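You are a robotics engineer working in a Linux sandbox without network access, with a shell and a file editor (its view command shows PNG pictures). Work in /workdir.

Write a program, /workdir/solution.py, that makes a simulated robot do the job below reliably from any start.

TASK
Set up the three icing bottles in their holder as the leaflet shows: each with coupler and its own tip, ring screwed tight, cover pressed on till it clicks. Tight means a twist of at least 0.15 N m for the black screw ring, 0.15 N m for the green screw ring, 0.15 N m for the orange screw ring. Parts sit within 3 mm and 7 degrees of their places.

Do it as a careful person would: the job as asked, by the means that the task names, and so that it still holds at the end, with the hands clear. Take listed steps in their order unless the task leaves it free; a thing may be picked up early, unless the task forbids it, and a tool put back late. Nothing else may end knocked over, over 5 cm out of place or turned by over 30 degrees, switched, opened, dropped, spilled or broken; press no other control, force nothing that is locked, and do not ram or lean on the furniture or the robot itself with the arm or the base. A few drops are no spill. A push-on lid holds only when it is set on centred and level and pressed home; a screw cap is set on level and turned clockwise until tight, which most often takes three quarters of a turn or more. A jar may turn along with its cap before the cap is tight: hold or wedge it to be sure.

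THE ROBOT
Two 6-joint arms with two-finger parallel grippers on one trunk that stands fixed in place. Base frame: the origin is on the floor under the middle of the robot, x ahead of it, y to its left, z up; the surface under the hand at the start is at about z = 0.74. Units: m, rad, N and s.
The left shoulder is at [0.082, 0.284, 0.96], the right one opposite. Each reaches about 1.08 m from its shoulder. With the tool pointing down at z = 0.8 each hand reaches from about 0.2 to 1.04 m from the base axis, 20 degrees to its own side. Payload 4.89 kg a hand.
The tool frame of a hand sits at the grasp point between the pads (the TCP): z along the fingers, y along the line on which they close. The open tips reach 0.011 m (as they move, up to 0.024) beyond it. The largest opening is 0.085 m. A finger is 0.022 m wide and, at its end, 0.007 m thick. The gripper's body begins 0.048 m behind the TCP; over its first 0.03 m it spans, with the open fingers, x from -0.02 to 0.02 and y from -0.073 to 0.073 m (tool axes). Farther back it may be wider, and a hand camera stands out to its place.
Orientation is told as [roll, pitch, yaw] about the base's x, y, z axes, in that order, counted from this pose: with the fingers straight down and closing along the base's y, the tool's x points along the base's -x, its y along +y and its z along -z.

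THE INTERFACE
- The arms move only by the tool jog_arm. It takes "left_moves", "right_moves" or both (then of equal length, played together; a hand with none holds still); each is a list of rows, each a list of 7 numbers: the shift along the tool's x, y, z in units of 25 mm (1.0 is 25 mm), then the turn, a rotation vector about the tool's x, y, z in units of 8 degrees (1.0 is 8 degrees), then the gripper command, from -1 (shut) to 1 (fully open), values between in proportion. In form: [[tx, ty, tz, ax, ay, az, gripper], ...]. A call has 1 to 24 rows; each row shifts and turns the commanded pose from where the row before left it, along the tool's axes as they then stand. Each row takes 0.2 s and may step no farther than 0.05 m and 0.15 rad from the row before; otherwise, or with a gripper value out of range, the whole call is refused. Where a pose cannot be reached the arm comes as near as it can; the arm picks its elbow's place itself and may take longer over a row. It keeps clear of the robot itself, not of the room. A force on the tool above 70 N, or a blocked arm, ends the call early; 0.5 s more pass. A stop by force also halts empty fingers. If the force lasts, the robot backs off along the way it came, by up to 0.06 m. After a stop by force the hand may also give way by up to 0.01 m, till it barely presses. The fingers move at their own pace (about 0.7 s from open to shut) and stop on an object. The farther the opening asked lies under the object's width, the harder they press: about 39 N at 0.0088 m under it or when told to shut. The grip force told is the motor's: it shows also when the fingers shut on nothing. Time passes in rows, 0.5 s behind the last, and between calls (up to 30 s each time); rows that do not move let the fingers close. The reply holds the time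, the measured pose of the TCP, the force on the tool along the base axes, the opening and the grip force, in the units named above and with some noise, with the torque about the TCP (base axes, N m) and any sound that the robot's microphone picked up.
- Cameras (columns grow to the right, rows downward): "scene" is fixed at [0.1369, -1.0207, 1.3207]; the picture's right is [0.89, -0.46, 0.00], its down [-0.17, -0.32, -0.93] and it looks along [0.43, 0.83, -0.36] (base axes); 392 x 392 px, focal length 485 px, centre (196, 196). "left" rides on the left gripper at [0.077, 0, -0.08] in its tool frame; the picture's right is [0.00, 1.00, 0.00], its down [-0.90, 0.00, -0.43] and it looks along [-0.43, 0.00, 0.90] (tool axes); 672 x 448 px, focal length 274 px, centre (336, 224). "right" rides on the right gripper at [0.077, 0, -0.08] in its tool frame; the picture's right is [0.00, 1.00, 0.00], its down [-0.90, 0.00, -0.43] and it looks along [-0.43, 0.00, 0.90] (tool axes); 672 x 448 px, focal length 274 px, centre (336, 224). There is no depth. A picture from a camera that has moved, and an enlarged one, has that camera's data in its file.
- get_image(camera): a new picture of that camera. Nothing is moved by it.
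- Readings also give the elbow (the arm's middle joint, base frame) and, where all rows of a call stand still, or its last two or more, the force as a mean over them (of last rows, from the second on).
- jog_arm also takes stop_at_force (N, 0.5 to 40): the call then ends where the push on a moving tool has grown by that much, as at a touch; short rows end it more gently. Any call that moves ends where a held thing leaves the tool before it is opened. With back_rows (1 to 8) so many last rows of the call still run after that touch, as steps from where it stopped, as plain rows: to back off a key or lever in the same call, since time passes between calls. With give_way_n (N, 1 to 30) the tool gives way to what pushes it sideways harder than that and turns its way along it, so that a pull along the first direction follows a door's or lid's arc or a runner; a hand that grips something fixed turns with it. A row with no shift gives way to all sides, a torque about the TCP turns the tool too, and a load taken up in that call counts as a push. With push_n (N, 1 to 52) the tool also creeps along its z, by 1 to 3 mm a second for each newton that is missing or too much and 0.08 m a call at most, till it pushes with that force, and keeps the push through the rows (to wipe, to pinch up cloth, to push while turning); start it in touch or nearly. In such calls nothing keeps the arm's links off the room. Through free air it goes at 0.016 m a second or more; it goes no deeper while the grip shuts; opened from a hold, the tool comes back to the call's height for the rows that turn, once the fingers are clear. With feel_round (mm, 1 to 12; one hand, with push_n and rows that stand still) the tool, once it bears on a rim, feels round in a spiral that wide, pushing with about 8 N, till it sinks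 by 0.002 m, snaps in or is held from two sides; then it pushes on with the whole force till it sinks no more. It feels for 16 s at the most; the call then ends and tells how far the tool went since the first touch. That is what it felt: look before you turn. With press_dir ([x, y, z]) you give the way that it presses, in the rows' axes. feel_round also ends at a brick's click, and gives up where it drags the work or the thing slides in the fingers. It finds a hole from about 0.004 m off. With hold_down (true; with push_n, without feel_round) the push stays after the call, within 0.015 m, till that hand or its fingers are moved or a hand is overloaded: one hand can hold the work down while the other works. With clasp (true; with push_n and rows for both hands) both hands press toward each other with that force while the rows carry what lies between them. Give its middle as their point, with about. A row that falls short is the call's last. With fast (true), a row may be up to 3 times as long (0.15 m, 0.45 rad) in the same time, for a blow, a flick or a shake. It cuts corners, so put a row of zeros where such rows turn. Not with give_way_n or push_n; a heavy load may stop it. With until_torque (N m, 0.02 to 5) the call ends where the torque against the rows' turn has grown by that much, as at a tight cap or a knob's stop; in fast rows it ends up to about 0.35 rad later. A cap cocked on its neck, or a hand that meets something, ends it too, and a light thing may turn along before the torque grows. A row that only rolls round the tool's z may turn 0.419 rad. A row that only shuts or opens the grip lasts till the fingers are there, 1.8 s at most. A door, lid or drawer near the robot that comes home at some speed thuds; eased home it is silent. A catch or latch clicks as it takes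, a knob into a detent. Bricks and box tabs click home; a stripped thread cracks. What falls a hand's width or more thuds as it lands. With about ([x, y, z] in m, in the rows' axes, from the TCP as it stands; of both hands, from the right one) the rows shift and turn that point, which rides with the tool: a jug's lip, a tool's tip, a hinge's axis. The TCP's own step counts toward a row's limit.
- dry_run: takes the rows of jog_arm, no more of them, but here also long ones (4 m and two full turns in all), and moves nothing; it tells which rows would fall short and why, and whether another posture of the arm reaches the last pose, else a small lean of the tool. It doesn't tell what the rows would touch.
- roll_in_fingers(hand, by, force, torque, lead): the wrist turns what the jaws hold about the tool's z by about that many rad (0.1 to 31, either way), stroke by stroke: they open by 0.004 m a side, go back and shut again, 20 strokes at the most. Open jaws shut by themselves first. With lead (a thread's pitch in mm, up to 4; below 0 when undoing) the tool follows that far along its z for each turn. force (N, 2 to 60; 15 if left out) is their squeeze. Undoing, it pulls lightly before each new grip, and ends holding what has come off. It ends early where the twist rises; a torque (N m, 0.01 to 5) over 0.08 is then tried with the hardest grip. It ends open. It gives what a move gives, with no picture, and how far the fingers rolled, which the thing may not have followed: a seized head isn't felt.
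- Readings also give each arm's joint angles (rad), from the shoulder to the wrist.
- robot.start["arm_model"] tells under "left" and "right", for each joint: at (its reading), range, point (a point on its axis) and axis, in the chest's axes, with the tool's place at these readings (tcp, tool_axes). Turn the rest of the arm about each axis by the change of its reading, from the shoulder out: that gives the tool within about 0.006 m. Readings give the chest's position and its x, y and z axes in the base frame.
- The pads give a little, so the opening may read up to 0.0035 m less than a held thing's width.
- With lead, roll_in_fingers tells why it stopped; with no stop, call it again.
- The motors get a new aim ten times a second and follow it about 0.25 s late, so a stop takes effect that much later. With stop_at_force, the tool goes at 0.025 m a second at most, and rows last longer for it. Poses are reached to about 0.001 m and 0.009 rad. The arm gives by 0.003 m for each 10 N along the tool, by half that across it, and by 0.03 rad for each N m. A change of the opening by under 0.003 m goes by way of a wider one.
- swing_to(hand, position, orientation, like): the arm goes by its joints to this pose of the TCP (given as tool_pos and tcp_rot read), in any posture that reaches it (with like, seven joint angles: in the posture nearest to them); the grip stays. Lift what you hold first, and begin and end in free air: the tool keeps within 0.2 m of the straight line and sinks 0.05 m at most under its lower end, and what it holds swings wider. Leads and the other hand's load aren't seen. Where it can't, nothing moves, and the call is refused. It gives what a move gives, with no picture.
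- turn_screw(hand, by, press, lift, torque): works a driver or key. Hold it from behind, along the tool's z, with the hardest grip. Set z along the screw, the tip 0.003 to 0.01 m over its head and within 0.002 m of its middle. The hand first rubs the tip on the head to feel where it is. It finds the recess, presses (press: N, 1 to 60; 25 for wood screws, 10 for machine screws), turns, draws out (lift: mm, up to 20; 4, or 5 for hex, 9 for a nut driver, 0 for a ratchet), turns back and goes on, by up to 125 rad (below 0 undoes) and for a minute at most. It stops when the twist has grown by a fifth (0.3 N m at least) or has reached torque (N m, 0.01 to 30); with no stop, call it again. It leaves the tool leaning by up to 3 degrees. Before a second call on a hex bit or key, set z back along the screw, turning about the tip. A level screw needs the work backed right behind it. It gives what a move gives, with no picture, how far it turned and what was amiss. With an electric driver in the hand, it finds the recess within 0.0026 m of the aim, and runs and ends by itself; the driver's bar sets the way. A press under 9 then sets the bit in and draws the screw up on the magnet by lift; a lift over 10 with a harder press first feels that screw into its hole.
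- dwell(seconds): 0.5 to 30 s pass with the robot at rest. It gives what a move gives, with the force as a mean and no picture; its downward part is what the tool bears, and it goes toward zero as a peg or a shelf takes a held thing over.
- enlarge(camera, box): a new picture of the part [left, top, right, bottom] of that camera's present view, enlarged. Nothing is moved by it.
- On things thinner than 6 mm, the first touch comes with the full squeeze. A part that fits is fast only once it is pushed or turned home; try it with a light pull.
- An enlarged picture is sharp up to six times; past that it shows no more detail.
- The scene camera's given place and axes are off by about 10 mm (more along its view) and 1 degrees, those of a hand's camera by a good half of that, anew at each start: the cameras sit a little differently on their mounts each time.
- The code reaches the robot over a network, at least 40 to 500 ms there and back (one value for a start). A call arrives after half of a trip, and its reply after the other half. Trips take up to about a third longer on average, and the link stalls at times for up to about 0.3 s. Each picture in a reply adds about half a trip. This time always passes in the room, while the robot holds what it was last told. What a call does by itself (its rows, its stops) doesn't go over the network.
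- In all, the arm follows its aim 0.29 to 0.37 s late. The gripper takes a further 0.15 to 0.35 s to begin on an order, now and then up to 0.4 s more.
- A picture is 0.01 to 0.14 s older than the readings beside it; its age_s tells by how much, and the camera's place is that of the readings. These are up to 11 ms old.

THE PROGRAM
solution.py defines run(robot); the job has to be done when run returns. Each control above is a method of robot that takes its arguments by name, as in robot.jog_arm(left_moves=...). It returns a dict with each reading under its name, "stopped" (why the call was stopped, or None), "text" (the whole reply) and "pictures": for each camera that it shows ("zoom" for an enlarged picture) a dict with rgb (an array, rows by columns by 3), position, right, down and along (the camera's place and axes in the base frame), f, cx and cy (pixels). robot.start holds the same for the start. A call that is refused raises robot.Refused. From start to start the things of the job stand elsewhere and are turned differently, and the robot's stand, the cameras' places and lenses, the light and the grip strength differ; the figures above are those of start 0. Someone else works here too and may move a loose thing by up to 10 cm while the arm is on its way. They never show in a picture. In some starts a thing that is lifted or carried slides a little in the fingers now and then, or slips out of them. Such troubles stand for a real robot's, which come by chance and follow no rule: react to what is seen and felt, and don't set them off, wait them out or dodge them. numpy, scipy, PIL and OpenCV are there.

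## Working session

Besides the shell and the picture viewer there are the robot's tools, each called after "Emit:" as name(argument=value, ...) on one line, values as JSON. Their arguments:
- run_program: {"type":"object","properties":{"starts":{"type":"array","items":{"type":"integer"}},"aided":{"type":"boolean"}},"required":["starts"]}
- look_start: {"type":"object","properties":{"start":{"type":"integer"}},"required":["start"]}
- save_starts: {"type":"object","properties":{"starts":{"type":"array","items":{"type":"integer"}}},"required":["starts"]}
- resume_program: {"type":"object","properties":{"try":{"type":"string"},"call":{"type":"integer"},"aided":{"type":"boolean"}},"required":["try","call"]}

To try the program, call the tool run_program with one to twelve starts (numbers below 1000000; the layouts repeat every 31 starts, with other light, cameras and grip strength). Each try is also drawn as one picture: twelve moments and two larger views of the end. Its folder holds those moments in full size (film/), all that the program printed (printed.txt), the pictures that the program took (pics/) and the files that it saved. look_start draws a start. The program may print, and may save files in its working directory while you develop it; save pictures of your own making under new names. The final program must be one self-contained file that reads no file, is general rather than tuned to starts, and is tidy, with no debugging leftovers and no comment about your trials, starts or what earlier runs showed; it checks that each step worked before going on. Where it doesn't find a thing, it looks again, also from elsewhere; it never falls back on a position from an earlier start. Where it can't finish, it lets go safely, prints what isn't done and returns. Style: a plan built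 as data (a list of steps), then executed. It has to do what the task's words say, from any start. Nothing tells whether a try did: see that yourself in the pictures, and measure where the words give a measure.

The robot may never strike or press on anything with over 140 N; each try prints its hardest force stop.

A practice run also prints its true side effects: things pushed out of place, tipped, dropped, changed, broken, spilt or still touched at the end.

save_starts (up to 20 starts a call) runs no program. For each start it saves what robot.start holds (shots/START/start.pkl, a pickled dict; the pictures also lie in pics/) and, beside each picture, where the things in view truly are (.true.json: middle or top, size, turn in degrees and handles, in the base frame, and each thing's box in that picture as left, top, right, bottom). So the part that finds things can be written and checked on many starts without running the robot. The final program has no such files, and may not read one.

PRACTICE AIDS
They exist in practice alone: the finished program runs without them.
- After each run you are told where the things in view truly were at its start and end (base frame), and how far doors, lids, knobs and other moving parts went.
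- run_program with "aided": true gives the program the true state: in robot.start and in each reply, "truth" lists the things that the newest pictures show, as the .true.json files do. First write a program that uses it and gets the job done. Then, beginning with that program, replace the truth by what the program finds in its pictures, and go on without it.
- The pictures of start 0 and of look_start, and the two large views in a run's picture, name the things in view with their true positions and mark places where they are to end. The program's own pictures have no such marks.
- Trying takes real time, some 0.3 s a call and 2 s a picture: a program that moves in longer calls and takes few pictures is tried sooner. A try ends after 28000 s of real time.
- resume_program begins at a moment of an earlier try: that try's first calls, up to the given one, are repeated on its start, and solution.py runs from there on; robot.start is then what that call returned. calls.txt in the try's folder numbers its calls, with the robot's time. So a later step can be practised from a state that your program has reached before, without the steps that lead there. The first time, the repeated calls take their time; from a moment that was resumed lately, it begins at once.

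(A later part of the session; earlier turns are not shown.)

Emit:
run_program(starts=[0,1,2,3,8,12,14,16,17,22,24,30], aided=true)

```text
start 0: the program ran to its end; ended at 133 s after 116 calls; force stops 0; side effects: none; picture: runs/010_start0/film.png
truly, at the start (base frame, m): bottle holder middle [0.758, 0.044, 0.768], turned -88.0 degrees; black icing bottle middle [0.796, 0.518, 0.762], turned -114.0 degrees; tip coupler middle [0.611, -0.056, 0.763], turned 37.0 degrees; silver round tip middle [0.642, -0.246, 0.769], turned 180.0 degrees; green icing bottle middle [0.59, 0.218, 0.798], turned 17.0 degrees; tip coupler middle [0.72, 0.351, 0.763], turned 85.0 degrees; gold grass tip middle [0.82, -0.306, 0.765], turned -97.0 degrees; orange icing bottle middle [0.797, 0.355, 0.798], turned 110.0 degrees; tip coupler middle [0.885, 0.097, 0.763], turned -179.0 degrees; pink star tip middle [0.75, -0.246, 0.769], turned -21.0 degrees; black screw ring middle [0.609, -0.194, 0.763], turned 157.0 degrees; black tip cover middle [0.548, -0.172, 0.757], turned 45.0 degrees; green screw ring middle [0.707, -0.327, 0.763], turned -161.0 degrees; green tip cover middle [0.953, -0.088, 0.757], turned -14.0 degrees; orange screw ring middle [0.591, 0.01, 0.763], turned 61.0 degrees; orange tip cover middle [0.87, -0.321, 0.769], turned 119.0 degrees
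truly, at the end (base frame, m): bottle holder middle [0.758, 0.044, 0.768], turned -88.0 degrees; black icing bottle middle [0.796, 0.518, 0.762], turned -114.0 degrees; tip coupler middle [0.611, -0.056, 0.763], turned 37.0 degrees; silver round tip middle [0.642, -0.246, 0.769], turned 180.0 degrees; green icing bottle middle [0.59, 0.218, 0.798], turned 17.0 degrees; tip coupler middle [0.72, 0.351, 0.763], turned 85.0 degrees; gold grass tip middle [0.82, -0.306, 0.765], turned -97.0 degrees; orange icing bottle middle [0.797, 0.355, 0.798], turned 110.0 degrees; tip coupler middle [0.885, 0.097, 0.763], turned -179.0 degrees; pink star tip middle [0.75, -0.246, 0.769], turned -21.0 degrees; black screw ring middle [0.609, -0.194, 0.763], turned 157.0 degrees; black tip cover middle [0.548, -0.172, 0.757], turned 45.0 degrees; green screw ring middle [0.707, -0.327, 0.763], turned -161.0 degrees; green tip cover middle [0.953, -0.088, 0.757], turned -14.0 degrees; orange screw ring middle [0.591, 0.01, 0.763], turned 61.0 degrees; orange tip cover middle [0.87, -0.321, 0.769], turned 119.0 degrees

start 1: the program ran to its end; ended at 128 s after 116 calls; force stops 0; side effects: none; picture: runs/010_start1/film.png
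truly, at the start (base frame, m): bottle holder middle [0.627, -0.18, 0.768], turned -177.0 degrees; black icing bottle middle [0.58, 0.211, 0.798], turned -11.0 degrees; tip coupler middle [0.76, 0.236, 0.763], turned 142.0 degrees; silver round tip middle [0.522, -0.328, 0.769], turned 72.0 degrees; green icing bottle middle [0.739, 0.052, 0.798], turned 56.0 degrees; tip coupler middle [0.587, 0.31, 0.753], turned -108.0 degrees; gold grass tip middle [0.522, -0.476, 0.765], turned -109.0 degrees; orange icing bottle middle [0.511, 0.093, 0.798], turned -59.0 degrees; tip coupler middle [0.808, -0.062, 0.753], turned -98.0 degrees; pink star tip middle [0.77, -0.329, 0.769], turned -116.0 degrees; black screw ring middle [0.808, -0.217, 0.758], turned 12.0 degrees; black tip cover middle [0.445, -0.202, 0.757], turned 98.0 degrees; green screw ring middle [0.712, -0.028, 0.763], turned -14.0 degrees; green tip cover middle [0.593, -0.341, 0.769], turned -31.0 degrees; orange screw ring middle [0.499, -0.086, 0.763], turned -26.0 degrees; orange tip cover middle [0.583, -0.407, 0.769], turned -77.0 degrees
truly, at the end (base frame, m): bottle holder middle [0.627, -0.18, 0.768], turned -177.0 degrees; black icing bottle middle [0.58, 0.211, 0.798], turned -11.0 degrees; tip coupler middle [0.76, 0.236, 0.763], turned 142.0 degrees; silver round tip middle [0.522, -0.328, 0.769], turned 72.0 degrees; green icing bottle middle [0.739, 0.052, 0.798], turned 56.0 degrees; tip coupler middle [0.587, 0.31, 0.753], turned -108.0 degrees; gold grass tip middle [0.522, -0.476, 0.765], turned -109.0 degrees; orange icing bottle middle [0.511, 0.093, 0.798], turned -59.0 degrees; tip coupler middle [0.808, -0.062, 0.753], turned -98.0 degrees; pink star tip middle [0.77,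 -0.329, 0.769], turned -116.0 degrees; black screw ring middle [0.808, -0.217, 0.758], turned 12.0 degrees; black tip cover middle [0.445, -0.202, 0.757], turned 98.0 degrees; green screw ring middle [0.712, -0.028, 0.763], turned -14.0 degrees; green tip cover middle [0.593, -0.341, 0.769], turned -31.0 degrees; orange screw ring middle [0.499, -0.086, 0.763], turned -26.0 degrees; orange tip cover middle [0.583, -0.407, 0.769], turned -77.0 degrees

start 2: the program ran to its end; ended at 144 s after 116 calls; force stops 0; side effects: none; picture: runs/010_start2/film.png
truly, at the start (base frame, m): bottle holder middle [0.889, 0.021, 0.768], turned -105.0 degrees; black icing bottle middle [0.937, 0.224, 0.798], turned 176.0 degrees; tip coupler middle [0.791, 0.317, 0.763], turned -155.0 degrees; silver round tip middle [0.689, 0.149, 0.769], turned -140.0 degrees; green icing bottle middle [0.661, 0.377, 0.798], turned -83.0 degrees; tip coupler middle [0.748, 0.209, 0.763], turned -4.0 degrees; gold grass tip middle [0.622, -0.265, 0.765], turned -63.0 degrees; orange icing bottle middle [0.944, 0.443, 0.798], turned 138.0 degrees; tip coupler middle [0.986, 0.32, 0.75], turned 78.0 degrees; pink star tip middle [0.623, -0.217, 0.769], turned 20.0 degrees; black screw ring middle [0.648, 0.078, 0.763], turned -80.0 degrees; black tip cover middle [0.777, -0.197, 0.769], turned -78.0 degrees; green screw ring middle [0.605, 0.015, 0.759], turned -14.0 degrees; green tip cover middle [0.769, -0.418, 0.753], turned 40.0 degrees; orange screw ring middle [0.898, -0.16, 0.763], turned 132.0 degrees; orange tip cover middle [0.823, -0.278, 0.769], turned -166.0 degrees
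truly, at the end (base frame, m): bottle holder middle [0.889, 0.021, 0.768], turned -105.0 degrees; black icing bottle middle [0.937, 0.224, 0.798], turned 176.0 degrees; tip coupler middle [0.791, 0.317, 0.763], turned -155.0 degrees; silver round tip middle [0.689, 0.149, 0.769], turned -140.0 degrees; green icing bottle middle [0.661, 0.377, 0.798], turned -83.0 degrees; tip coupler middle [0.748, 0.209, 0.763], turned -4.0 degrees; gold grass tip middle [0.622, -0.265, 0.765], turned -63.0 degrees; orange icing bottle middle [0.944, 0.443, 0.798], turned 138.0 degrees; tip coupler middle [0.986, 0.32, 0.75], turned 78.0 degrees; pink star tip middle [0.623, -0.217, 0.769], turned 20.0 degrees; black screw ring middle [0.648, 0.078, 0.763], turned -80.0 degrees; black tip cover middle [0.777, -0.197, 0.769], turned -78.0 degrees; green screw ring middle [0.605, 0.015, 0.759], turned -14.0 degrees; green tip cover middle [0.769, -0.418, 0.753], turned 40.0 degrees; orange screw ring middle [0.898, -0.16, 0.763], turned 132.0 degrees; orange tip cover middle [0.823, -0.278, 0.769], turned -166.0 degrees

start 3: the program ran to its end; ended at 144 s after 108 calls; force stops 0; side effects: none; picture: runs/010_start3/film.png
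truly, at the start (base frame, m): bottle holder middle [0.629, -0.075, 0.768], turned -93.0 degrees; black icing bottle middle [0.507, 0.316, 0.798], turned -128.0 degrees; tip coupler middle [0.663, 0.125, 0.763], turned -156.0 degrees; silver round tip middle [0.394, -0.308, 0.747], turned 86.0 degrees; green icing bottle middle [0.669, 0.381, 0.798], turned 32.0 degrees; tip coupler middle [0.439, -0.015, 0.763], turned 122.0 degrees; gold grass tip middle [0.574, -0.234, 0.765], turned 6.0 degrees; orange icing bottle middle [0.419, 0.126, 0.798], turned 150.0 degrees; tip coupler middle [0.567, 0.218, 0.763], turned 62.0 degrees; pink star tip middle [0.558, -0.415, 0.747], turned 158.0 degrees; black screw ring middle [0.497, -0.06, 0.763], turned 66.0 degrees; black tip cover middle [0.529, -0.301, 0.769], turned 177.0 degrees; green screw ring middle [0.432, -0.18, 0.763], turned 83.0 degrees; green tip cover middle [0.681, -0.4, 0.757], turned 90.0 degrees; orange screw ring middle [0.642, -0.316, 0.763], turned 55.0 degrees; orange tip cover middle [0.497, 0.018, 0.769], turned -49.0 degrees
truly, at the end (base frame, m): bottle holder middle [0.629, -0.075, 0.768], turned -93.0 degrees; black icing bottle middle [0.507, 0.316, 0.798], turned -128.0 degrees; tip coupler middle [0.663, 0.125, 0.763], turned -156.0 degrees; silver round tip middle [0.394, -0.308, 0.747], turned 86.0 degrees; green icing bottle middle [0.669, 0.381, 0.798], turned 32.0 degrees; tip coupler middle [0.439, -0.015, 0.763], turned 122.0 degrees; gold grass tip middle [0.574, -0.234, 0.765], turned 6.0 degrees; orange icing bottle middle [0.419, 0.126, 0.798], turned 150.0 degrees; tip coupler middle [0.567, 0.218, 0.763], turned 62.0 degrees; pink star tip middle [0.558, -0.415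, 0.747], turned 158.0 degrees; black screw ring middle [0.497, -0.06, 0.763], turned 66.0 degrees; black tip cover middle [0.529, -0.301, 0.769], turned 177.0 degrees; green screw ring middle [0.432, -0.18, 0.763], turned 83.0 degrees; green tip cover middle [0.681, -0.4, 0.757], turned 90.0 degrees; orange screw ring middle [0.642, -0.316, 0.763], turned 55.0 degrees; orange tip cover middle [0.497, 0.018, 0.769], turned -49.0 degrees

start 8: the program ran to its end; ended at 131 s after 112 calls; force stops 0; side effects: none; picture: runs/010_start8/film.png
truly, at the start (base frame, m): bottle holder middle [0.68, 0.108, 0.768], turned -90.0 degrees; black icing bottle middle [0.692, 0.478, 0.798], turned 88.0 degrees; tip coupler middle [0.5, 0.459, 0.751], turned -9.0 degrees; silver round tip middle [0.869, 0.083, 0.757], turned -144.0 degrees; green icing bottle middle [0.777, 0.376, 0.798], turned 156.0 degrees; tip coupler middle [0.62, 0.512, 0.753], turned -175.0 degrees; gold grass tip middle [0.661, -0.144, 0.765], turned 157.0 degrees; orange icing bottle middle [0.53, 0.37, 0.798], turned -2.0 degrees; tip coupler middle [0.827, 0.264, 0.763], turned -147.0 degrees; pink star tip middle [0.661, -0.306, 0.747], turned -10.0 degrees; black screw ring middle [0.795, 0.076, 0.763], turned 9.0 degrees; black tip cover middle [0.801, -0.273, 0.769], turned -32.0 degrees; green screw ring middle [0.505, 0.146, 0.759], turned 27.0 degrees; green tip cover middle [0.837, -0.031, 0.769], turned -79.0 degrees; orange screw ring middle [0.6, 0.034, 0.763], turned -164.0 degrees; orange tip cover middle [0.592, -0.179, 0.769], turned -25.0 degrees
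truly, at the end (base frame, m): bottle holder middle [0.68, 0.108, 0.768], turned -90.0 degrees; black icing bottle middle [0.692, 0.478, 0.798], turned 88.0 degrees; tip coupler middle [0.5, 0.459, 0.751], turned -9.0 degrees; silver round tip middle [0.869, 0.083, 0.757], turned -144.0 degrees; green icing bottle middle [0.777, 0.376, 0.798], turned 156.0 degrees; tip coupler middle [0.62, 0.512, 0.753], turned -175.0 degrees; gold grass tip middle [0.661, -0.144, 0.765], turned 157.0 degrees; orange icing bottle middle [0.53, 0.37, 0.798], turned -2.0 degrees; tip coupler middle [0.827, 0.264, 0.763], turned -147.0 degrees; pink star tip middle [0.661, -0.306, 0.747], turned -10.0 degrees; black screw ring middle [0.795, 0.076, 0.763], turned 9.0 degrees; black tip cover middle [0.801, -0.273, 0.769], turned -32.0 degrees; green screw ring middle [0.505, 0.146, 0.759], turned 27.0 degrees; green tip cover middle [0.837, -0.031, 0.769], turned -79.0 degrees; orange screw ring middle [0.6, 0.034, 0.763], turned -164.0 degrees; orange tip cover middle [0.592, -0.179, 0.769], turned -25.0 degrees

start 12: the program ran to its end; ended at 133 s after 116 calls; force stops 0; side effects: none; picture: runs/010_start12/film.png
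truly, at the start (base frame, m): bottle holder middle [0.651, -0.036, 0.768], turned 9.0 degrees; black icing bottle middle [0.877, 0.191, 0.762], turned -107.0 degrees; tip coupler middle [0.44, -0.001, 0.751], turned 165.0 degrees; silver round tip middle [0.454, -0.139, 0.757], turned 0.0 degrees; green icing bottle middle [0.505, 0.183, 0.798], turned -65.0 degrees; tip coupler middle [0.583, 0.196, 0.763], turned 102.0 degrees; gold grass tip middle [0.818, -0.254, 0.748], turned 95.0 degrees; orange icing bottle middle [0.66, 0.09, 0.798], turned -124.0 degrees; tip coupler middle [0.751, 0.198, 0.763], turned 127.0 degrees; pink star tip middle [0.451, -0.228, 0.757], turned 7.0 degrees; black screw ring middle [0.533, 0.077, 0.763], turned 43.0 degrees; black tip cover middle [0.479, -0.316, 0.769], turned 107.0 degrees; green screw ring middle [0.586, -0.347, 0.758], turned 82.0 degrees; green tip cover middle [0.672, -0.421, 0.754], turned 155.0 degrees; orange screw ring middle [0.762, -0.203, 0.763], turned -11.0 degrees; orange tip cover middle [0.526, -0.184, 0.769], turned 77.0 degrees
truly, at the end (base frame, m): bottle holder middle [0.651, -0.036, 0.768], turned 9.0 degrees; black icing bottle middle [0.877, 0.191, 0.762], turned -107.0 degrees; tip coupler middle [0.44, -0.001, 0.751], turned 165.0 degrees; silver round tip middle [0.454, -0.139, 0.757], turned 0.0 degrees; green icing bottle middle [0.505, 0.183, 0.798], turned -65.0 degrees; tip coupler middle [0.583, 0.196, 0.763], turned 102.0 degrees; gold grass tip middle [0.818, -0.254, 0.748], turned 95.0 degrees; orange icing bottle middle [0.66, 0.09, 0.798], turned -124.0 degrees; tip coupler middle [0.751, 0.198, 0.763], turned 127.0 degrees; pink star tip middle [0.451, -0.228, 0.757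], turned 7.0 degrees; black screw ring middle [0.533, 0.077, 0.763], turned 43.0 degrees; black tip cover middle [0.479, -0.316, 0.769], turned 107.0 degrees; green screw ring middle [0.586, -0.347, 0.758], turned 82.0 degrees; green tip cover middle [0.672, -0.421, 0.754], turned 155.0 degrees; orange screw ring middle [0.762, -0.203, 0.763], turned -11.0 degrees; orange tip cover middle [0.526, -0.184, 0.769], turned 77.0 degrees

start 14: the program ran to its end; ended at 152 s after 120 calls; force stops 0; side effects: none; picture: runs/010_start14/film.png
truly, at the start (base frame, m): bottle holder middle [0.609, -0.032, 0.768], turned 105.0 degrees; black icing bottle middle [0.74, 0.408, 0.762], turned 90.0 degrees; tip coupler middle [0.909, 0.24, 0.753], turned 30.0 degrees; silver round tip middle [0.887, -0.001, 0.769], turned -44.0 degrees; green icing bottle middle [0.652, 0.217, 0.798], turned -21.0 degrees; tip coupler middle [0.551, 0.269, 0.753], turned 156.0 degrees; gold grass tip middle [0.76, -0.04, 0.765], turned 106.0 degrees; orange icing bottle middle [0.758, 0.059, 0.798], turned -55.0 degrees; tip coupler middle [0.594, 0.161, 0.763], turned -112.0 degrees; pink star tip middle [0.757, -0.453, 0.757], turned -176.0 degrees; black screw ring middle [0.775, -0.327, 0.763], turned -16.0 degrees; black tip cover middle [0.567, -0.222, 0.769], turned 170.0 degrees; green screw ring middle [0.856, -0.16, 0.763], turned 175.0 degrees; green tip cover middle [0.843, -0.427, 0.769], turned -147.0 degrees; orange screw ring middle [0.731, -0.142, 0.763], turned -35.0 degrees; orange tip cover middle [0.66, -0.239, 0.769], turned -109.0 degrees
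truly, at the end (base frame, m): bottle holder middle [0.609, -0.032, 0.768], turned 105.0 degrees; black icing bottle middle [0.74, 0.408, 0.762], turned 90.0 degrees; tip coupler middle [0.909, 0.24, 0.753], turned 30.0 degrees; silver round tip middle [0.887, -0.001, 0.769], turned -44.0 degrees; green icing bottle middle [0.652, 0.217, 0.798], turned -21.0 degrees; tip coupler middle [0.551, 0.269, 0.753], turned 156.0 degrees; gold grass tip middle [0.76, -0.04, 0.765], turned 106.0 degrees; orange icing bottle middle [0.758, 0.059, 0.798], turned -55.0 degrees; tip coupler middle [0.594, 0.161, 0.763], turned -112.0 degrees; pink star tip middle [0.757, -0.453, 0.757], turned -176.0 degrees; black screw ring middle [0.775, -0.327, 0.763], turned -16.0 degrees; black tip cover middle [0.567, -0.222, 0.769], turned 170.0 degrees; green screw ring middle [0.856, -0.16, 0.763], turned 175.0 degrees; green tip cover middle [0.843, -0.427, 0.769], turned -147.0 degrees; orange screw ring middle [0.731, -0.142, 0.763], turned -35.0 degrees; orange tip cover middle [0.66, -0.239, 0.769], turned -109.0 degrees

start 16: the program ran to its end; ended at 136 s after 104 calls; force stops 0; side effects: none; picture: runs/010_start16/film.png
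truly, at the start (base frame, m): bottle holder middle [0.695, 0.15, 0.768], turned -17.0 degrees; black icing bottle middle [0.595, 0.323, 0.798], turned -73.0 degrees; tip coupler middle [0.522, 0.556, 0.75], turned -83.0 degrees; silver round tip middle [0.474, -0.028, 0.769], turned 151.0 degrees; green icing bottle middle [0.765, 0.332, 0.798], turned 126.0 degrees; tip coupler middle [0.509, 0.274, 0.763], turned -9.0 degrees; gold grass tip middle [0.744, -0.082, 0.765], turned 81.0 degrees; orange icing bottle middle [0.524, 0.38, 0.798], turned 97.0 degrees; tip coupler middle [0.776, 0.445, 0.763], turned 13.0 degrees; pink star tip middle [0.53, -0.215, 0.769], turned -112.0 degrees; black screw ring middle [0.804, -0.13, 0.759], turned -76.0 degrees; black tip cover middle [0.687, -0.299, 0.757], turned 135.0 degrees; green screw ring middle [0.478, 0.16, 0.763], turned 119.0 degrees; green tip cover middle [0.786, -0.01, 0.769], turned 79.0 degrees; orange screw ring middle [0.617, -0.097, 0.763], turned 32.0 degrees; orange tip cover middle [0.722, 0.039, 0.769], turned 82.0 degrees
truly, at the end (base frame, m): bottle holder middle [0.695, 0.15, 0.768], turned -17.0 degrees; black icing bottle middle [0.595, 0.323, 0.798], turned -73.0 degrees; tip coupler middle [0.522, 0.556, 0.75], turned -83.0 degrees; silver round tip middle [0.474, -0.028, 0.769], turned 151.0 degrees; green icing bottle middle [0.765, 0.332, 0.798], turned 126.0 degrees; tip coupler middle [0.509, 0.274, 0.763], turned -9.0 degrees; gold grass tip middle [0.744, -0.082, 0.765], turned 81.0 degrees; orange icing bottle middle [0.524, 0.38, 0.798], turned 97.0 degrees; tip coupler middle [0.776, 0.445, 0.763], turned 13.0 degrees; pink star tip middle [0.53, -0.215, 0.769], turned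 -112.0 degrees; black screw ring middle [0.804, -0.13, 0.759], turned -76.0 degrees; black tip cover middle [0.687, -0.299, 0.757], turned 135.0 degrees; green screw ring middle [0.478, 0.16, 0.763], turned 119.0 degrees; green tip cover middle [0.786, -0.01, 0.769], turned 79.0 degrees; orange screw ring middle [0.617, -0.097, 0.763], turned 32.0 degrees; orange tip cover middle [0.722, 0.039, 0.769], turned 82.0 degrees

start 17: the program ran to its end; ended at 166 s after 112 calls; force stops 0; side effects: none; picture: runs/010_start17/film.png
truly, at the start (base frame, m): bottle holder middle [0.756, 0.054, 0.768], turned -90.0 degrees; black icing bottle middle [0.938, 0.182, 0.777], turned -104.0 degrees; tip coupler middle [0.815, 0.255, 0.763], turned 34.0 degrees; silver round tip middle [0.855, -0.049, 0.769], turned 127.0 degrees; green icing bottle middle [0.727, 0.23, 0.798], turned -83.0 degrees; tip coupler middle [0.847, 0.051, 0.763], turned -109.0 degrees; gold grass tip middle [0.83, -0.177, 0.765], turned -106.0 degrees; orange icing bottle middle [0.844, 0.446, 0.798], turned 25.0 degrees; tip coupler middle [0.592, 0.153, 0.763], turned -1.0 degrees; pink star tip middle [0.641, 0.019, 0.769], turned -7.0 degrees; black screw ring middle [0.568, -0.17, 0.763], turned 57.0 degrees; black tip cover middle [0.792, -0.116, 0.769], turned 172.0 degrees; green screw ring middle [0.639, -0.271, 0.763], turned -169.0 degrees; green tip cover middle [0.672, -0.063, 0.769], turned 92.0 degrees; orange screw ring middle [0.715, -0.248, 0.763], turned 165.0 degrees; orange tip cover middle [0.882, -0.102, 0.769], turned 34.0 degrees
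truly, at the end (base frame, m): bottle holder middle [0.756, 0.054, 0.768], turned -90.0 degrees; black icing bottle middle [0.938, 0.182, 0.777], turned -104.0 degrees; tip coupler middle [0.815, 0.255, 0.763], turned 34.0 degrees; silver round tip middle [0.855, -0.049, 0.769], turned 127.0 degrees; green icing bottle middle [0.727, 0.23, 0.798], turned -83.0 degrees; tip coupler middle [0.847, 0.051, 0.763], turned -109.0 degrees; gold grass tip middle [0.83, -0.177, 0.765], turned -106.0 degrees; orange icing bottle middle [0.844, 0.446, 0.798], turned 25.0 degrees; tip coupler middle [0.592, 0.153, 0.763], turned -1.0 degrees; pink star tip middle [0.641, 0.019, 0.769], turned -7.0 degrees; black screw ring middle [0.568, -0.17, 0.763], turned 57.0 degrees; black tip cover middle [0.792, -0.116, 0.769], turned 172.0 degrees; green screw ring middle [0.639, -0.271, 0.763], turned -169.0 degrees; green tip cover middle [0.672, -0.063, 0.769], turned 92.0 degrees; orange screw ring middle [0.715, -0.248, 0.763], turned 165.0 degrees; orange tip cover middle [0.882, -0.102, 0.769], turned 34.0 degrees

start 22: the program ran to its end; ended at 121 s after 108 calls; force stops 0; side effects: none; picture: runs/010_start22/film.png
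truly, at the start (base frame, m): bottle holder middle [0.575, 0.123, 0.768], turned -134.0 degrees; black icing bottle middle [0.559, 0.373, 0.798], turned 51.0 degrees; tip coupler middle [0.766, 0.469, 0.763], turned 50.0 degrees; silver round tip middle [0.847, -0.191, 0.747], turned -120.0 degrees; green icing bottle middle [0.712, 0.362, 0.798], turned -84.0 degrees; tip coupler middle [0.735, 0.003, 0.763], turned -58.0 degrees; gold grass tip middle [0.739, -0.24, 0.765], turned 147.0 degrees; orange icing bottle middle [0.488, 0.357, 0.798], turned 8.0 degrees; tip coupler middle [0.759, 0.174, 0.763], turned 174.0 degrees; pink star tip middle [0.503, -0.072, 0.769], turned -32.0 degrees; black screw ring middle [0.451, -0.136, 0.758], turned -160.0 degrees; black tip cover middle [0.63, -0.079, 0.769], turned 0.0 degrees; green screw ring middle [0.57, -0.178, 0.763], turned -130.0 degrees; green tip cover middle [0.475, -0.245, 0.769], turned -175.0 degrees; orange screw ring middle [0.784, -0.062, 0.763], turned -19.0 degrees; orange tip cover middle [0.6, -0.347, 0.757], turned 11.0 degrees
truly, at the end (base frame, m): bottle holder middle [0.575, 0.123, 0.768], turned -134.0 degrees; black icing bottle middle [0.559, 0.373, 0.798], turned 51.0 degrees; tip coupler middle [0.766, 0.469, 0.763], turned 50.0 degrees; silver round tip middle [0.847, -0.191, 0.747], turned -120.0 degrees; green icing bottle middle [0.712, 0.362, 0.798], turned -84.0 degrees; tip coupler middle [0.735, 0.003, 0.763], turned -58.0 degrees; gold grass tip middle [0.739, -0.24, 0.765], turned 147.0 degrees; orange icing bottle middle [0.488, 0.357, 0.798], turned 8.0 degrees; tip coupler middle [0.759, 0.174, 0.763], turned 174.0 degrees; pink star tip middle [0.503, -0.072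, 0.769], turned -32.0 degrees; black screw ring middle [0.451, -0.136, 0.758], turned -160.0 degrees; black tip cover middle [0.63, -0.079, 0.769], turned 0.0 degrees; green screw ring middle [0.57, -0.178, 0.763], turned -130.0 degrees; green tip cover middle [0.475, -0.245, 0.769], turned -175.0 degrees; orange screw ring middle [0.784, -0.062, 0.763], turned -19.0 degrees; orange tip cover middle [0.6, -0.347, 0.757], turned 11.0 degrees

start 24: the program ran to its end; ended at 163 s after 116 calls; force stops 0; side effects: none; picture: runs/010_start24/film.png
truly, at the start (base frame, m): bottle holder middle [0.78, 0.058, 0.768], turned -90.0 degrees; black icing bottle middle [0.845, 0.35, 0.798], turned -82.0 degrees; tip coupler middle [0.919, 0.23, 0.763], turned 56.0 degrees; silver round tip middle [0.863, -0.354, 0.757], turned 146.0 degrees; green icing bottle middle [0.662, 0.532, 0.767], turned -179.0 degrees; tip coupler middle [0.711, 0.279, 0.763], turned 35.0 degrees; gold grass tip middle [0.701, 0.123, 0.765], turned 140.0 degrees; orange icing bottle middle [0.756, 0.39, 0.798], turned -23.0 degrees; tip coupler middle [0.648, 0.395, 0.763], turned 176.0 degrees; pink star tip middle [0.883, 0.153, 0.769], turned 161.0 degrees; black screw ring middle [0.865, -0.008, 0.763], turned -83.0 degrees; black tip cover middle [0.717, -0.152, 0.769], turned -149.0 degrees; green screw ring middle [0.602, 0.015, 0.758], turned -125.0 degrees; green tip cover middle [0.738, -0.323, 0.769], turned -136.0 degrees; orange screw ring middle [0.686, -0.064, 0.763], turned -7.0 degrees; orange tip cover middle [0.927, -0.05, 0.769], turned -30.0 degrees
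truly, at the end (base frame, m): bottle holder middle [0.78, 0.058, 0.768], turned -90.0 degrees; black icing bottle middle [0.845, 0.35, 0.798], turned -82.0 degrees; tip coupler middle [0.919, 0.23, 0.763], turned 56.0 degrees; silver round tip middle [0.863, -0.354, 0.757], turned 146.0 degrees; green icing bottle middle [0.662, 0.532, 0.767], turned -179.0 degrees; tip coupler middle [0.711, 0.279, 0.763], turned 35.0 degrees; gold grass tip middle [0.701, 0.123, 0.765], turned 140.0 degrees; orange icing bottle middle [0.756, 0.39, 0.798], turned -23.0 degrees; tip coupler middle [0.648, 0.395, 0.763], turned 176.0 degrees; pink star tip middle [0.883, 0.153, 0.769], turned 161.0 degrees; black screw ring middle [0.865, -0.008, 0.763], turned -83.0 degrees; black tip cover middle [0.717, -0.152, 0.769], turned -149.0 degrees; green screw ring middle [0.602, 0.015, 0.758], turned -125.0 degrees; green tip cover middle [0.738, -0.323, 0.769], turned -136.0 degrees; orange screw ring middle [0.686, -0.064, 0.763], turned -7.0 degrees; orange tip cover middle [0.927, -0.05, 0.769], turned -30.0 degrees

start 30: the program ran to its end; ended at 165 s after 116 calls; force stops 0; side effects: none; picture: runs/010_start30/film.png
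truly, at the start (base frame, m): bottle holder middle [0.742, -0.002, 0.768], turned -94.0 degrees; black icing bottle middle [0.814, 0.29, 0.798], turned -149.0 degrees; tip coupler middle [0.918, 0.063, 0.763], turned 169.0 degrees; silver round tip middle [0.693, -0.325, 0.769], turned 146.0 degrees; green icing bottle middle [1.034, 0.296, 0.762], turned 24.0 degrees; tip coupler middle [0.589, 0.072, 0.751], turned -93.0 degrees; gold grass tip middle [0.781, -0.356, 0.765], turned -9.0 degrees; orange icing bottle middle [0.657, 0.341, 0.798], turned 114.0 degrees; tip coupler middle [0.768, 0.39, 0.763], turned 173.0 degrees; pink star tip middle [0.92, -0.268, 0.769], turned -6.0 degrees; black screw ring middle [0.606, -0.304, 0.759], turned -16.0 degrees; black tip cover middle [0.769, -0.262, 0.769], turned -113.0 degrees; green screw ring middle [0.605, -0.15, 0.759], turned 161.0 degrees; green tip cover middle [0.861, -0.073, 0.769], turned 174.0 degrees; orange screw ring middle [0.957, -0.157, 0.758], turned -76.0 degrees; orange tip cover middle [0.892, -0.132, 0.769], turned 158.0 degrees
truly, at the end (base frame, m): bottle holder middle [0.742, -0.002, 0.768], turned -94.0 degrees; black icing bottle middle [0.814, 0.29, 0.798], turned -149.0 degrees; tip coupler middle [0.918, 0.063, 0.763], turned 169.0 degrees; silver round tip middle [0.693, -0.325, 0.769], turned 146.0 degrees; green icing bottle middle [1.034, 0.296, 0.762], turned 24.0 degrees; tip coupler middle [0.589, 0.072, 0.751], turned -93.0 degrees; gold grass tip middle [0.781, -0.356, 0.765], turned -9.0 degrees; orange icing bottle middle [0.657, 0.341, 0.798], turned 114.0 degrees; tip coupler middle [0.768, 0.39, 0.763], turned 173.0 degrees; pink star tip middle [0.92, -0.268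, 0.769], turned -6.0 degrees; black screw ring middle [0.606, -0.304, 0.759], turned -16.0 degrees; black tip cover middle [0.769, -0.262, 0.769], turned -113.0 degrees; green screw ring middle [0.605, -0.15, 0.759], turned 161.0 degrees; green tip cover middle [0.861, -0.073, 0.769], turned 174.0 degrees; orange screw ring middle [0.957, -0.157, 0.758], turned -76.0 degrees; orange tip cover middle [0.892, -0.132, 0.769], turned 158.0 degrees
```

```bash
cd /workdir; cat runs/010*/o.txt | head -40; ls -ld --time-style=full-iso runs/010*/solution.py runs/010*/P.pkl | awk '{print substr($7,1,8)}' | sort | tr '\n' ' '
```

```text
13:55:08 13:55:09 13:55:09 13:55:10 13:55:35 13:55:37 13:55:41 13:55:43 13:56:09 13:56:11 13:56:13 13:56:15 13:57:05 13:57:07 13:57:10 13:57:16 13:57:31 13:57:44 13:57:49 13:57:55 13:58:01 13:58:03 13:58:11 13:58:21 
```

```bash
cd /workdir && ls && cat src/a_core.py
```

```text
ba.py
base0.py
geo.py
hc.py
mont.py
pics
runs
shots
solution.py
src
start0
t.py
tr.py
v
"""Sets up three icing bottles in their holder: bottle, coupler, tip, screw ring, cover."""
import itertools
from dataclasses import dataclass, replace

import cv2
import numpy as np
from scipy import ndimage
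from scipy.spatial.transform import Rotation

# ---------------------------------------------------------------- geometry

MM = 0.001
UP = np.array([0.0, 0.0, 1.0])
TABLE_Z = 0.740
BOARD_Z = TABLE_Z + 0.012


class Trouble(Exception):
    """An attempt did not work; the step may be tried again."""


def rot(vector):
    return cv2.Rodrigues(np.asarray(vector, float))[0]


def rot_y(angle):
    return rot([0, angle, 0])


def rot_z(angle):
    return rot([0, 0, angle])


def turn_of(matrix):
    return Rotation.from_matrix(matrix).as_rotvec()


def length(vectors):
    return np.sqrt(np.square(vectors).sum(-1))


def unit(vectors):
    return vectors / (length(vectors)[..., None] + 1e-12)


def wrap(angle, period=2 * np.pi):
    return (angle + period / 2) % period - period / 2


def leaning(axis):
    """The shortest turn that takes the vertical to an axis, as a rotation vector."""
    return unit(np.array([-axis[1], axis[0] + 1e-9, 0])) * np.arccos(np.clip(axis[2], -1, 1))


def lattice(*axes):
    return np.stack(np.meshgrid(*axes, indexing="ij"), -1)


@dataclass(frozen=True, eq=False)
class Pose:
    p: np.ndarray
    R: np.ndarray

    def __matmul__(self, other):
        return Pose(self.p + self.R @ other.p, self.R @ other.R)

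    def inverse(self):
        return Pose(-self.p @ self.R, self.R.T)

    def world(self, points):
        return np.asarray(points) @ self.R.T + self.p

    def local(self, points):
        return (points - self.p) @ self.R

    def shifted(self, shift):
        return Pose(self.p + shift, self.R)

    @property
    def axis(self):
        return self.R[:, 2]

    @property
    def tilt(self):
        return np.arccos(np.clip(self.R[2, 2], -1, 1))

    @property
    def yaw(self):
        level = rot(-leaning(self.axis)) @ self.R
        return np.arctan2(level[1, 0], level[0, 0])


def level_pose(x, y, z, yaw=0.0):
    return Pose(np.array([x, y, z], float), rot_z(yaw))


def box_distance(points, low, high):
    """Signed distance from points to an axis-aligned box."""
    over = np.maximum(np.subtract(low, points), np.subtract(points, high))
    return length(np.maximum(over, 0)) + np.minimum(over.max(-1), 0)


def box_corners(low, high):
    return np.array(list(itertools.product(*zip(low, high))))


# ---------------------------------------------------------------- the arms

DOWN = np.diag([-1.0, 1.0, -1.0])
FULL_OPENING = 0.085
CAMERA_MOUNT = Pose(np.array([0.0765, 0.0, -0.080]), rot_y(-0.4436) @ rot_z(np.pi / 2))


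def tool_axes(yaw, pitch=0.0):
    """Fingers down, turned by yaw; a positive pitch raises the camera's side."""
    return rot_z(yaw) @ rot_y(pitch) @ DOWN


def tip_reach(opening):
    """How far the finger tips stand beyond the TCP; they swing on parallel links."""
    return np.sqrt(0.0575 ** 2 - (opening / 2 - 0.0057) ** 2) - 0.033


def gripper_boxes(opening):
    """Pads, finger backs, knuckles, links and palm as (low, high) corners in the tool frame."""
    y, z = opening / 2, tip_reach(opening)
    half = [(0.011, y, y + 0.0075, z - 0.0375, z),
            (0.009, y + 0.007, y + 0.0145, z - 0.045, z - 0.006),
            (0.014, y + 0.001, y + 0.022, z - 0.055, z - 0.036),
            (0.020, y, y + 0.034, z - 0.075, z - 0.043),
            (0.020, 0.0, min(y + 0.055, 0.075), -0.105, z - 0.080)]
    return [((-x, min(s * a, s * b), back), (x, max(s * a, s * b), front))
            for x, a, b, back, front in half for s in (1, -1)]


class Arm:
    """One arm: its kinematics, its commanded pose and its latest readings."""

    def __init__(self, robot, name):
        self.robot, self.name = robot, name
        self.side = 1 if name == "left" else -1
        self.reply = robot.start
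        self.aim = self.pose
        self.asked_opening = FULL_OPENING
        self.mount = CAMERA_MOUNT
        self.load = None
        model = robot.start["arm_model"][name]
        joints = np.array(model["point"] + [model["tcp"]])
        across = np.array(model["axis"][1])
        links = np.diff(joints, axis=0)
        flat = length(links - np.outer(links @ across, across))
        self.base = joints[0] + robot.start["chest position"]
        self.offset = (joints[5] - joints[0]) @ across
        self.upper, self.fore = flat[2:4]
        self.wrist = abs(links[5] @ model["axis"][5])
        self.hand = abs((links[5] + links[6]) @ model["axis"][6])
        self.limits = np.array(model["range"])

    def read(self, what):
        return np.array(self.reply[f"{self.name}_{what}"])

    @property
    def pose(self):
        turn = Rotation.from_euler("xyz", self.read("tcp_rot")).as_matrix()
        return Pose(self.read("tool_pos"), turn @ DOWN)

    @property
    def opening(self):
        return float(self.read("opening"))

    def posture(self, pose):
        """Joint angles and the line elbow - forearm's end - wrist for a tool pose, or None."""
        wrist = pose.p - self.hand * pose.axis
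        x, y, z = wrist - self.base
        if np.hypot(x, y) < abs(self.offset) + 0.06:
            return None
        heading = np.arctan2(y, x) - np.arcsin(self.offset / np.hypot(x, y))
        plane = rot_z(heading)
        m = plane.T @ pose.R @ DOWN
        pitch = np.arctan2(m[0, 2], m[2, 2])
        roll = -np.arcsin(np.clip(m[1, 2], -1, 1))
        out = plane[:2, 0] @ [x, y] - self.wrist * np.cos(pitch)
        rise = z + self.wrist * np.sin(pitch)
        cosine = ((out ** 2 + rise ** 2 - self.upper ** 2 - self.fore ** 2)
                  / (2 * self.upper * self.fore))
        if not np.cos(self.limits[3, 1] - 0.2) < cosine < 0.965 or abs(roll) > 1.25 or out < 0.1:
            return None
        bend = np.arccos(cosine)
        lift = np.arctan2(out, rise) - np.arctan2(self.fore * np.sin(bend),
                                                  self.upper + self.fore * cosine)
        angles = np.array([-self.side * heading, lift, 0, bend, lift + bend - pitch,
                           np.pi / 2 + self.side * roll, self.side * np.arctan2(m[1, 0], m[1, 1])])
        if np.any(angles < 0.97 * self.limits[:, 0]) or np.any(angles > 0.97 * self.limits[:, 1]):
            return None
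        line = [[self.upper * np.sin(lift), 0, self.upper * np.cos(lift)],
                [out, 0, rise], [out, self.offset, rise]]
        return angles, np.vstack([self.base + line @ plane.T, wrist])

    def lean_and_spin(self, pose):
        """The tool's lean, and its yaw counted so that the last joint stays in its range."""
        upright = Pose(pose.p, pose.R @ DOWN)
        posture = self.posture(pose)
        angles = posture[0] if posture else self.read("joint angles")
        near = self.side * (angles[6] - angles[0])
        return leaning(upright.axis), near + wrap(upright.yaw - near)

    def line(self, start, end, step=0.045):
        """Poses, one for each row, along the straight way between two poses."""
        (lean0, spin0), (lean1, spin1) = self.lean_and_spin(start), self.lean_and_spin(end)
        turn = np.hypot(length(lean1 - lean0), spin1 - spin0) + length(np.cross(lean0, lean1)) / 2
        count = int(max(length(end.p - start.p) / step, turn / 0.135)) + 1
        return [Pose(start.p + t * (end.p - start.p),
                     rot(lean0 + t * (lean1 - lean0)) @ tool_axes(spin0 + t * (spin1 - spin0)))
                for t in np.arange(1, count + 1) / count]

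    def rows(self, poses):
        steps = [a.inverse() @ b for a, b in zip([self.aim] + poses, poses)]
        grip = np.clip(2 * self.asked_opening / FULL_OPENING - 1, -1, 1)
        return [np.r_[s.p / 0.025, np.degrees(turn_of(s.R)) / 8, grip].round(6).tolist()
                for s in steps]

    def follow(self, poses, **options):
        """Runs through poses; tells whether it came to the last one without a stop."""
        for first in range(0, len(poses), 24):
            batch = poses[first:first + 24]
            self.reply = self.robot.jog_arm(**{f"{self.name}_moves": self.rows(batch)}, **options)
            miss = self.pose.inverse() @ batch[-1]
            short = length(miss.p) > 0.012 or length(turn_of(miss.R)) > 0.05
            if self.reply["stopped"] or short or "push_n" in options:
                self.aim = self.pose
                return False
            self.aim = batch[-1]
        return True

    def move(self, *poses, step=0.045, **options):
        legs = zip((self.aim,) + poses, poses)
        return self.follow([pose for a, b in legs for pose in self.line(a, b, step)], **options)

    def settle(self, pose, tolerance=0.35 * MM):
        """Comes to a nearby pose precisely, correcting while the reading is off sideways."""
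        for _ in range(4):
            self.reply = self.robot.swing_to(
                hand=self.name, position=pose.p.tolist(), like=self.read("joint angles").tolist(),
                orientation=Rotation.from_matrix(pose.R @ DOWN).as_euler("xyz").tolist())
            self.aim = self.pose if self.reply["stopped"] else pose
            if self.reply["stopped"] or length((self.pose.p - pose.p)[:2]) < tolerance:
                return

    def grip(self, opening):
        self.asked_opening = float(np.clip(opening, 0, FULL_OPENING))
        self.follow([self.aim])

    def rest(self, seconds=0.5):
        self.reply = self.robot.dwell(seconds=seconds)
```

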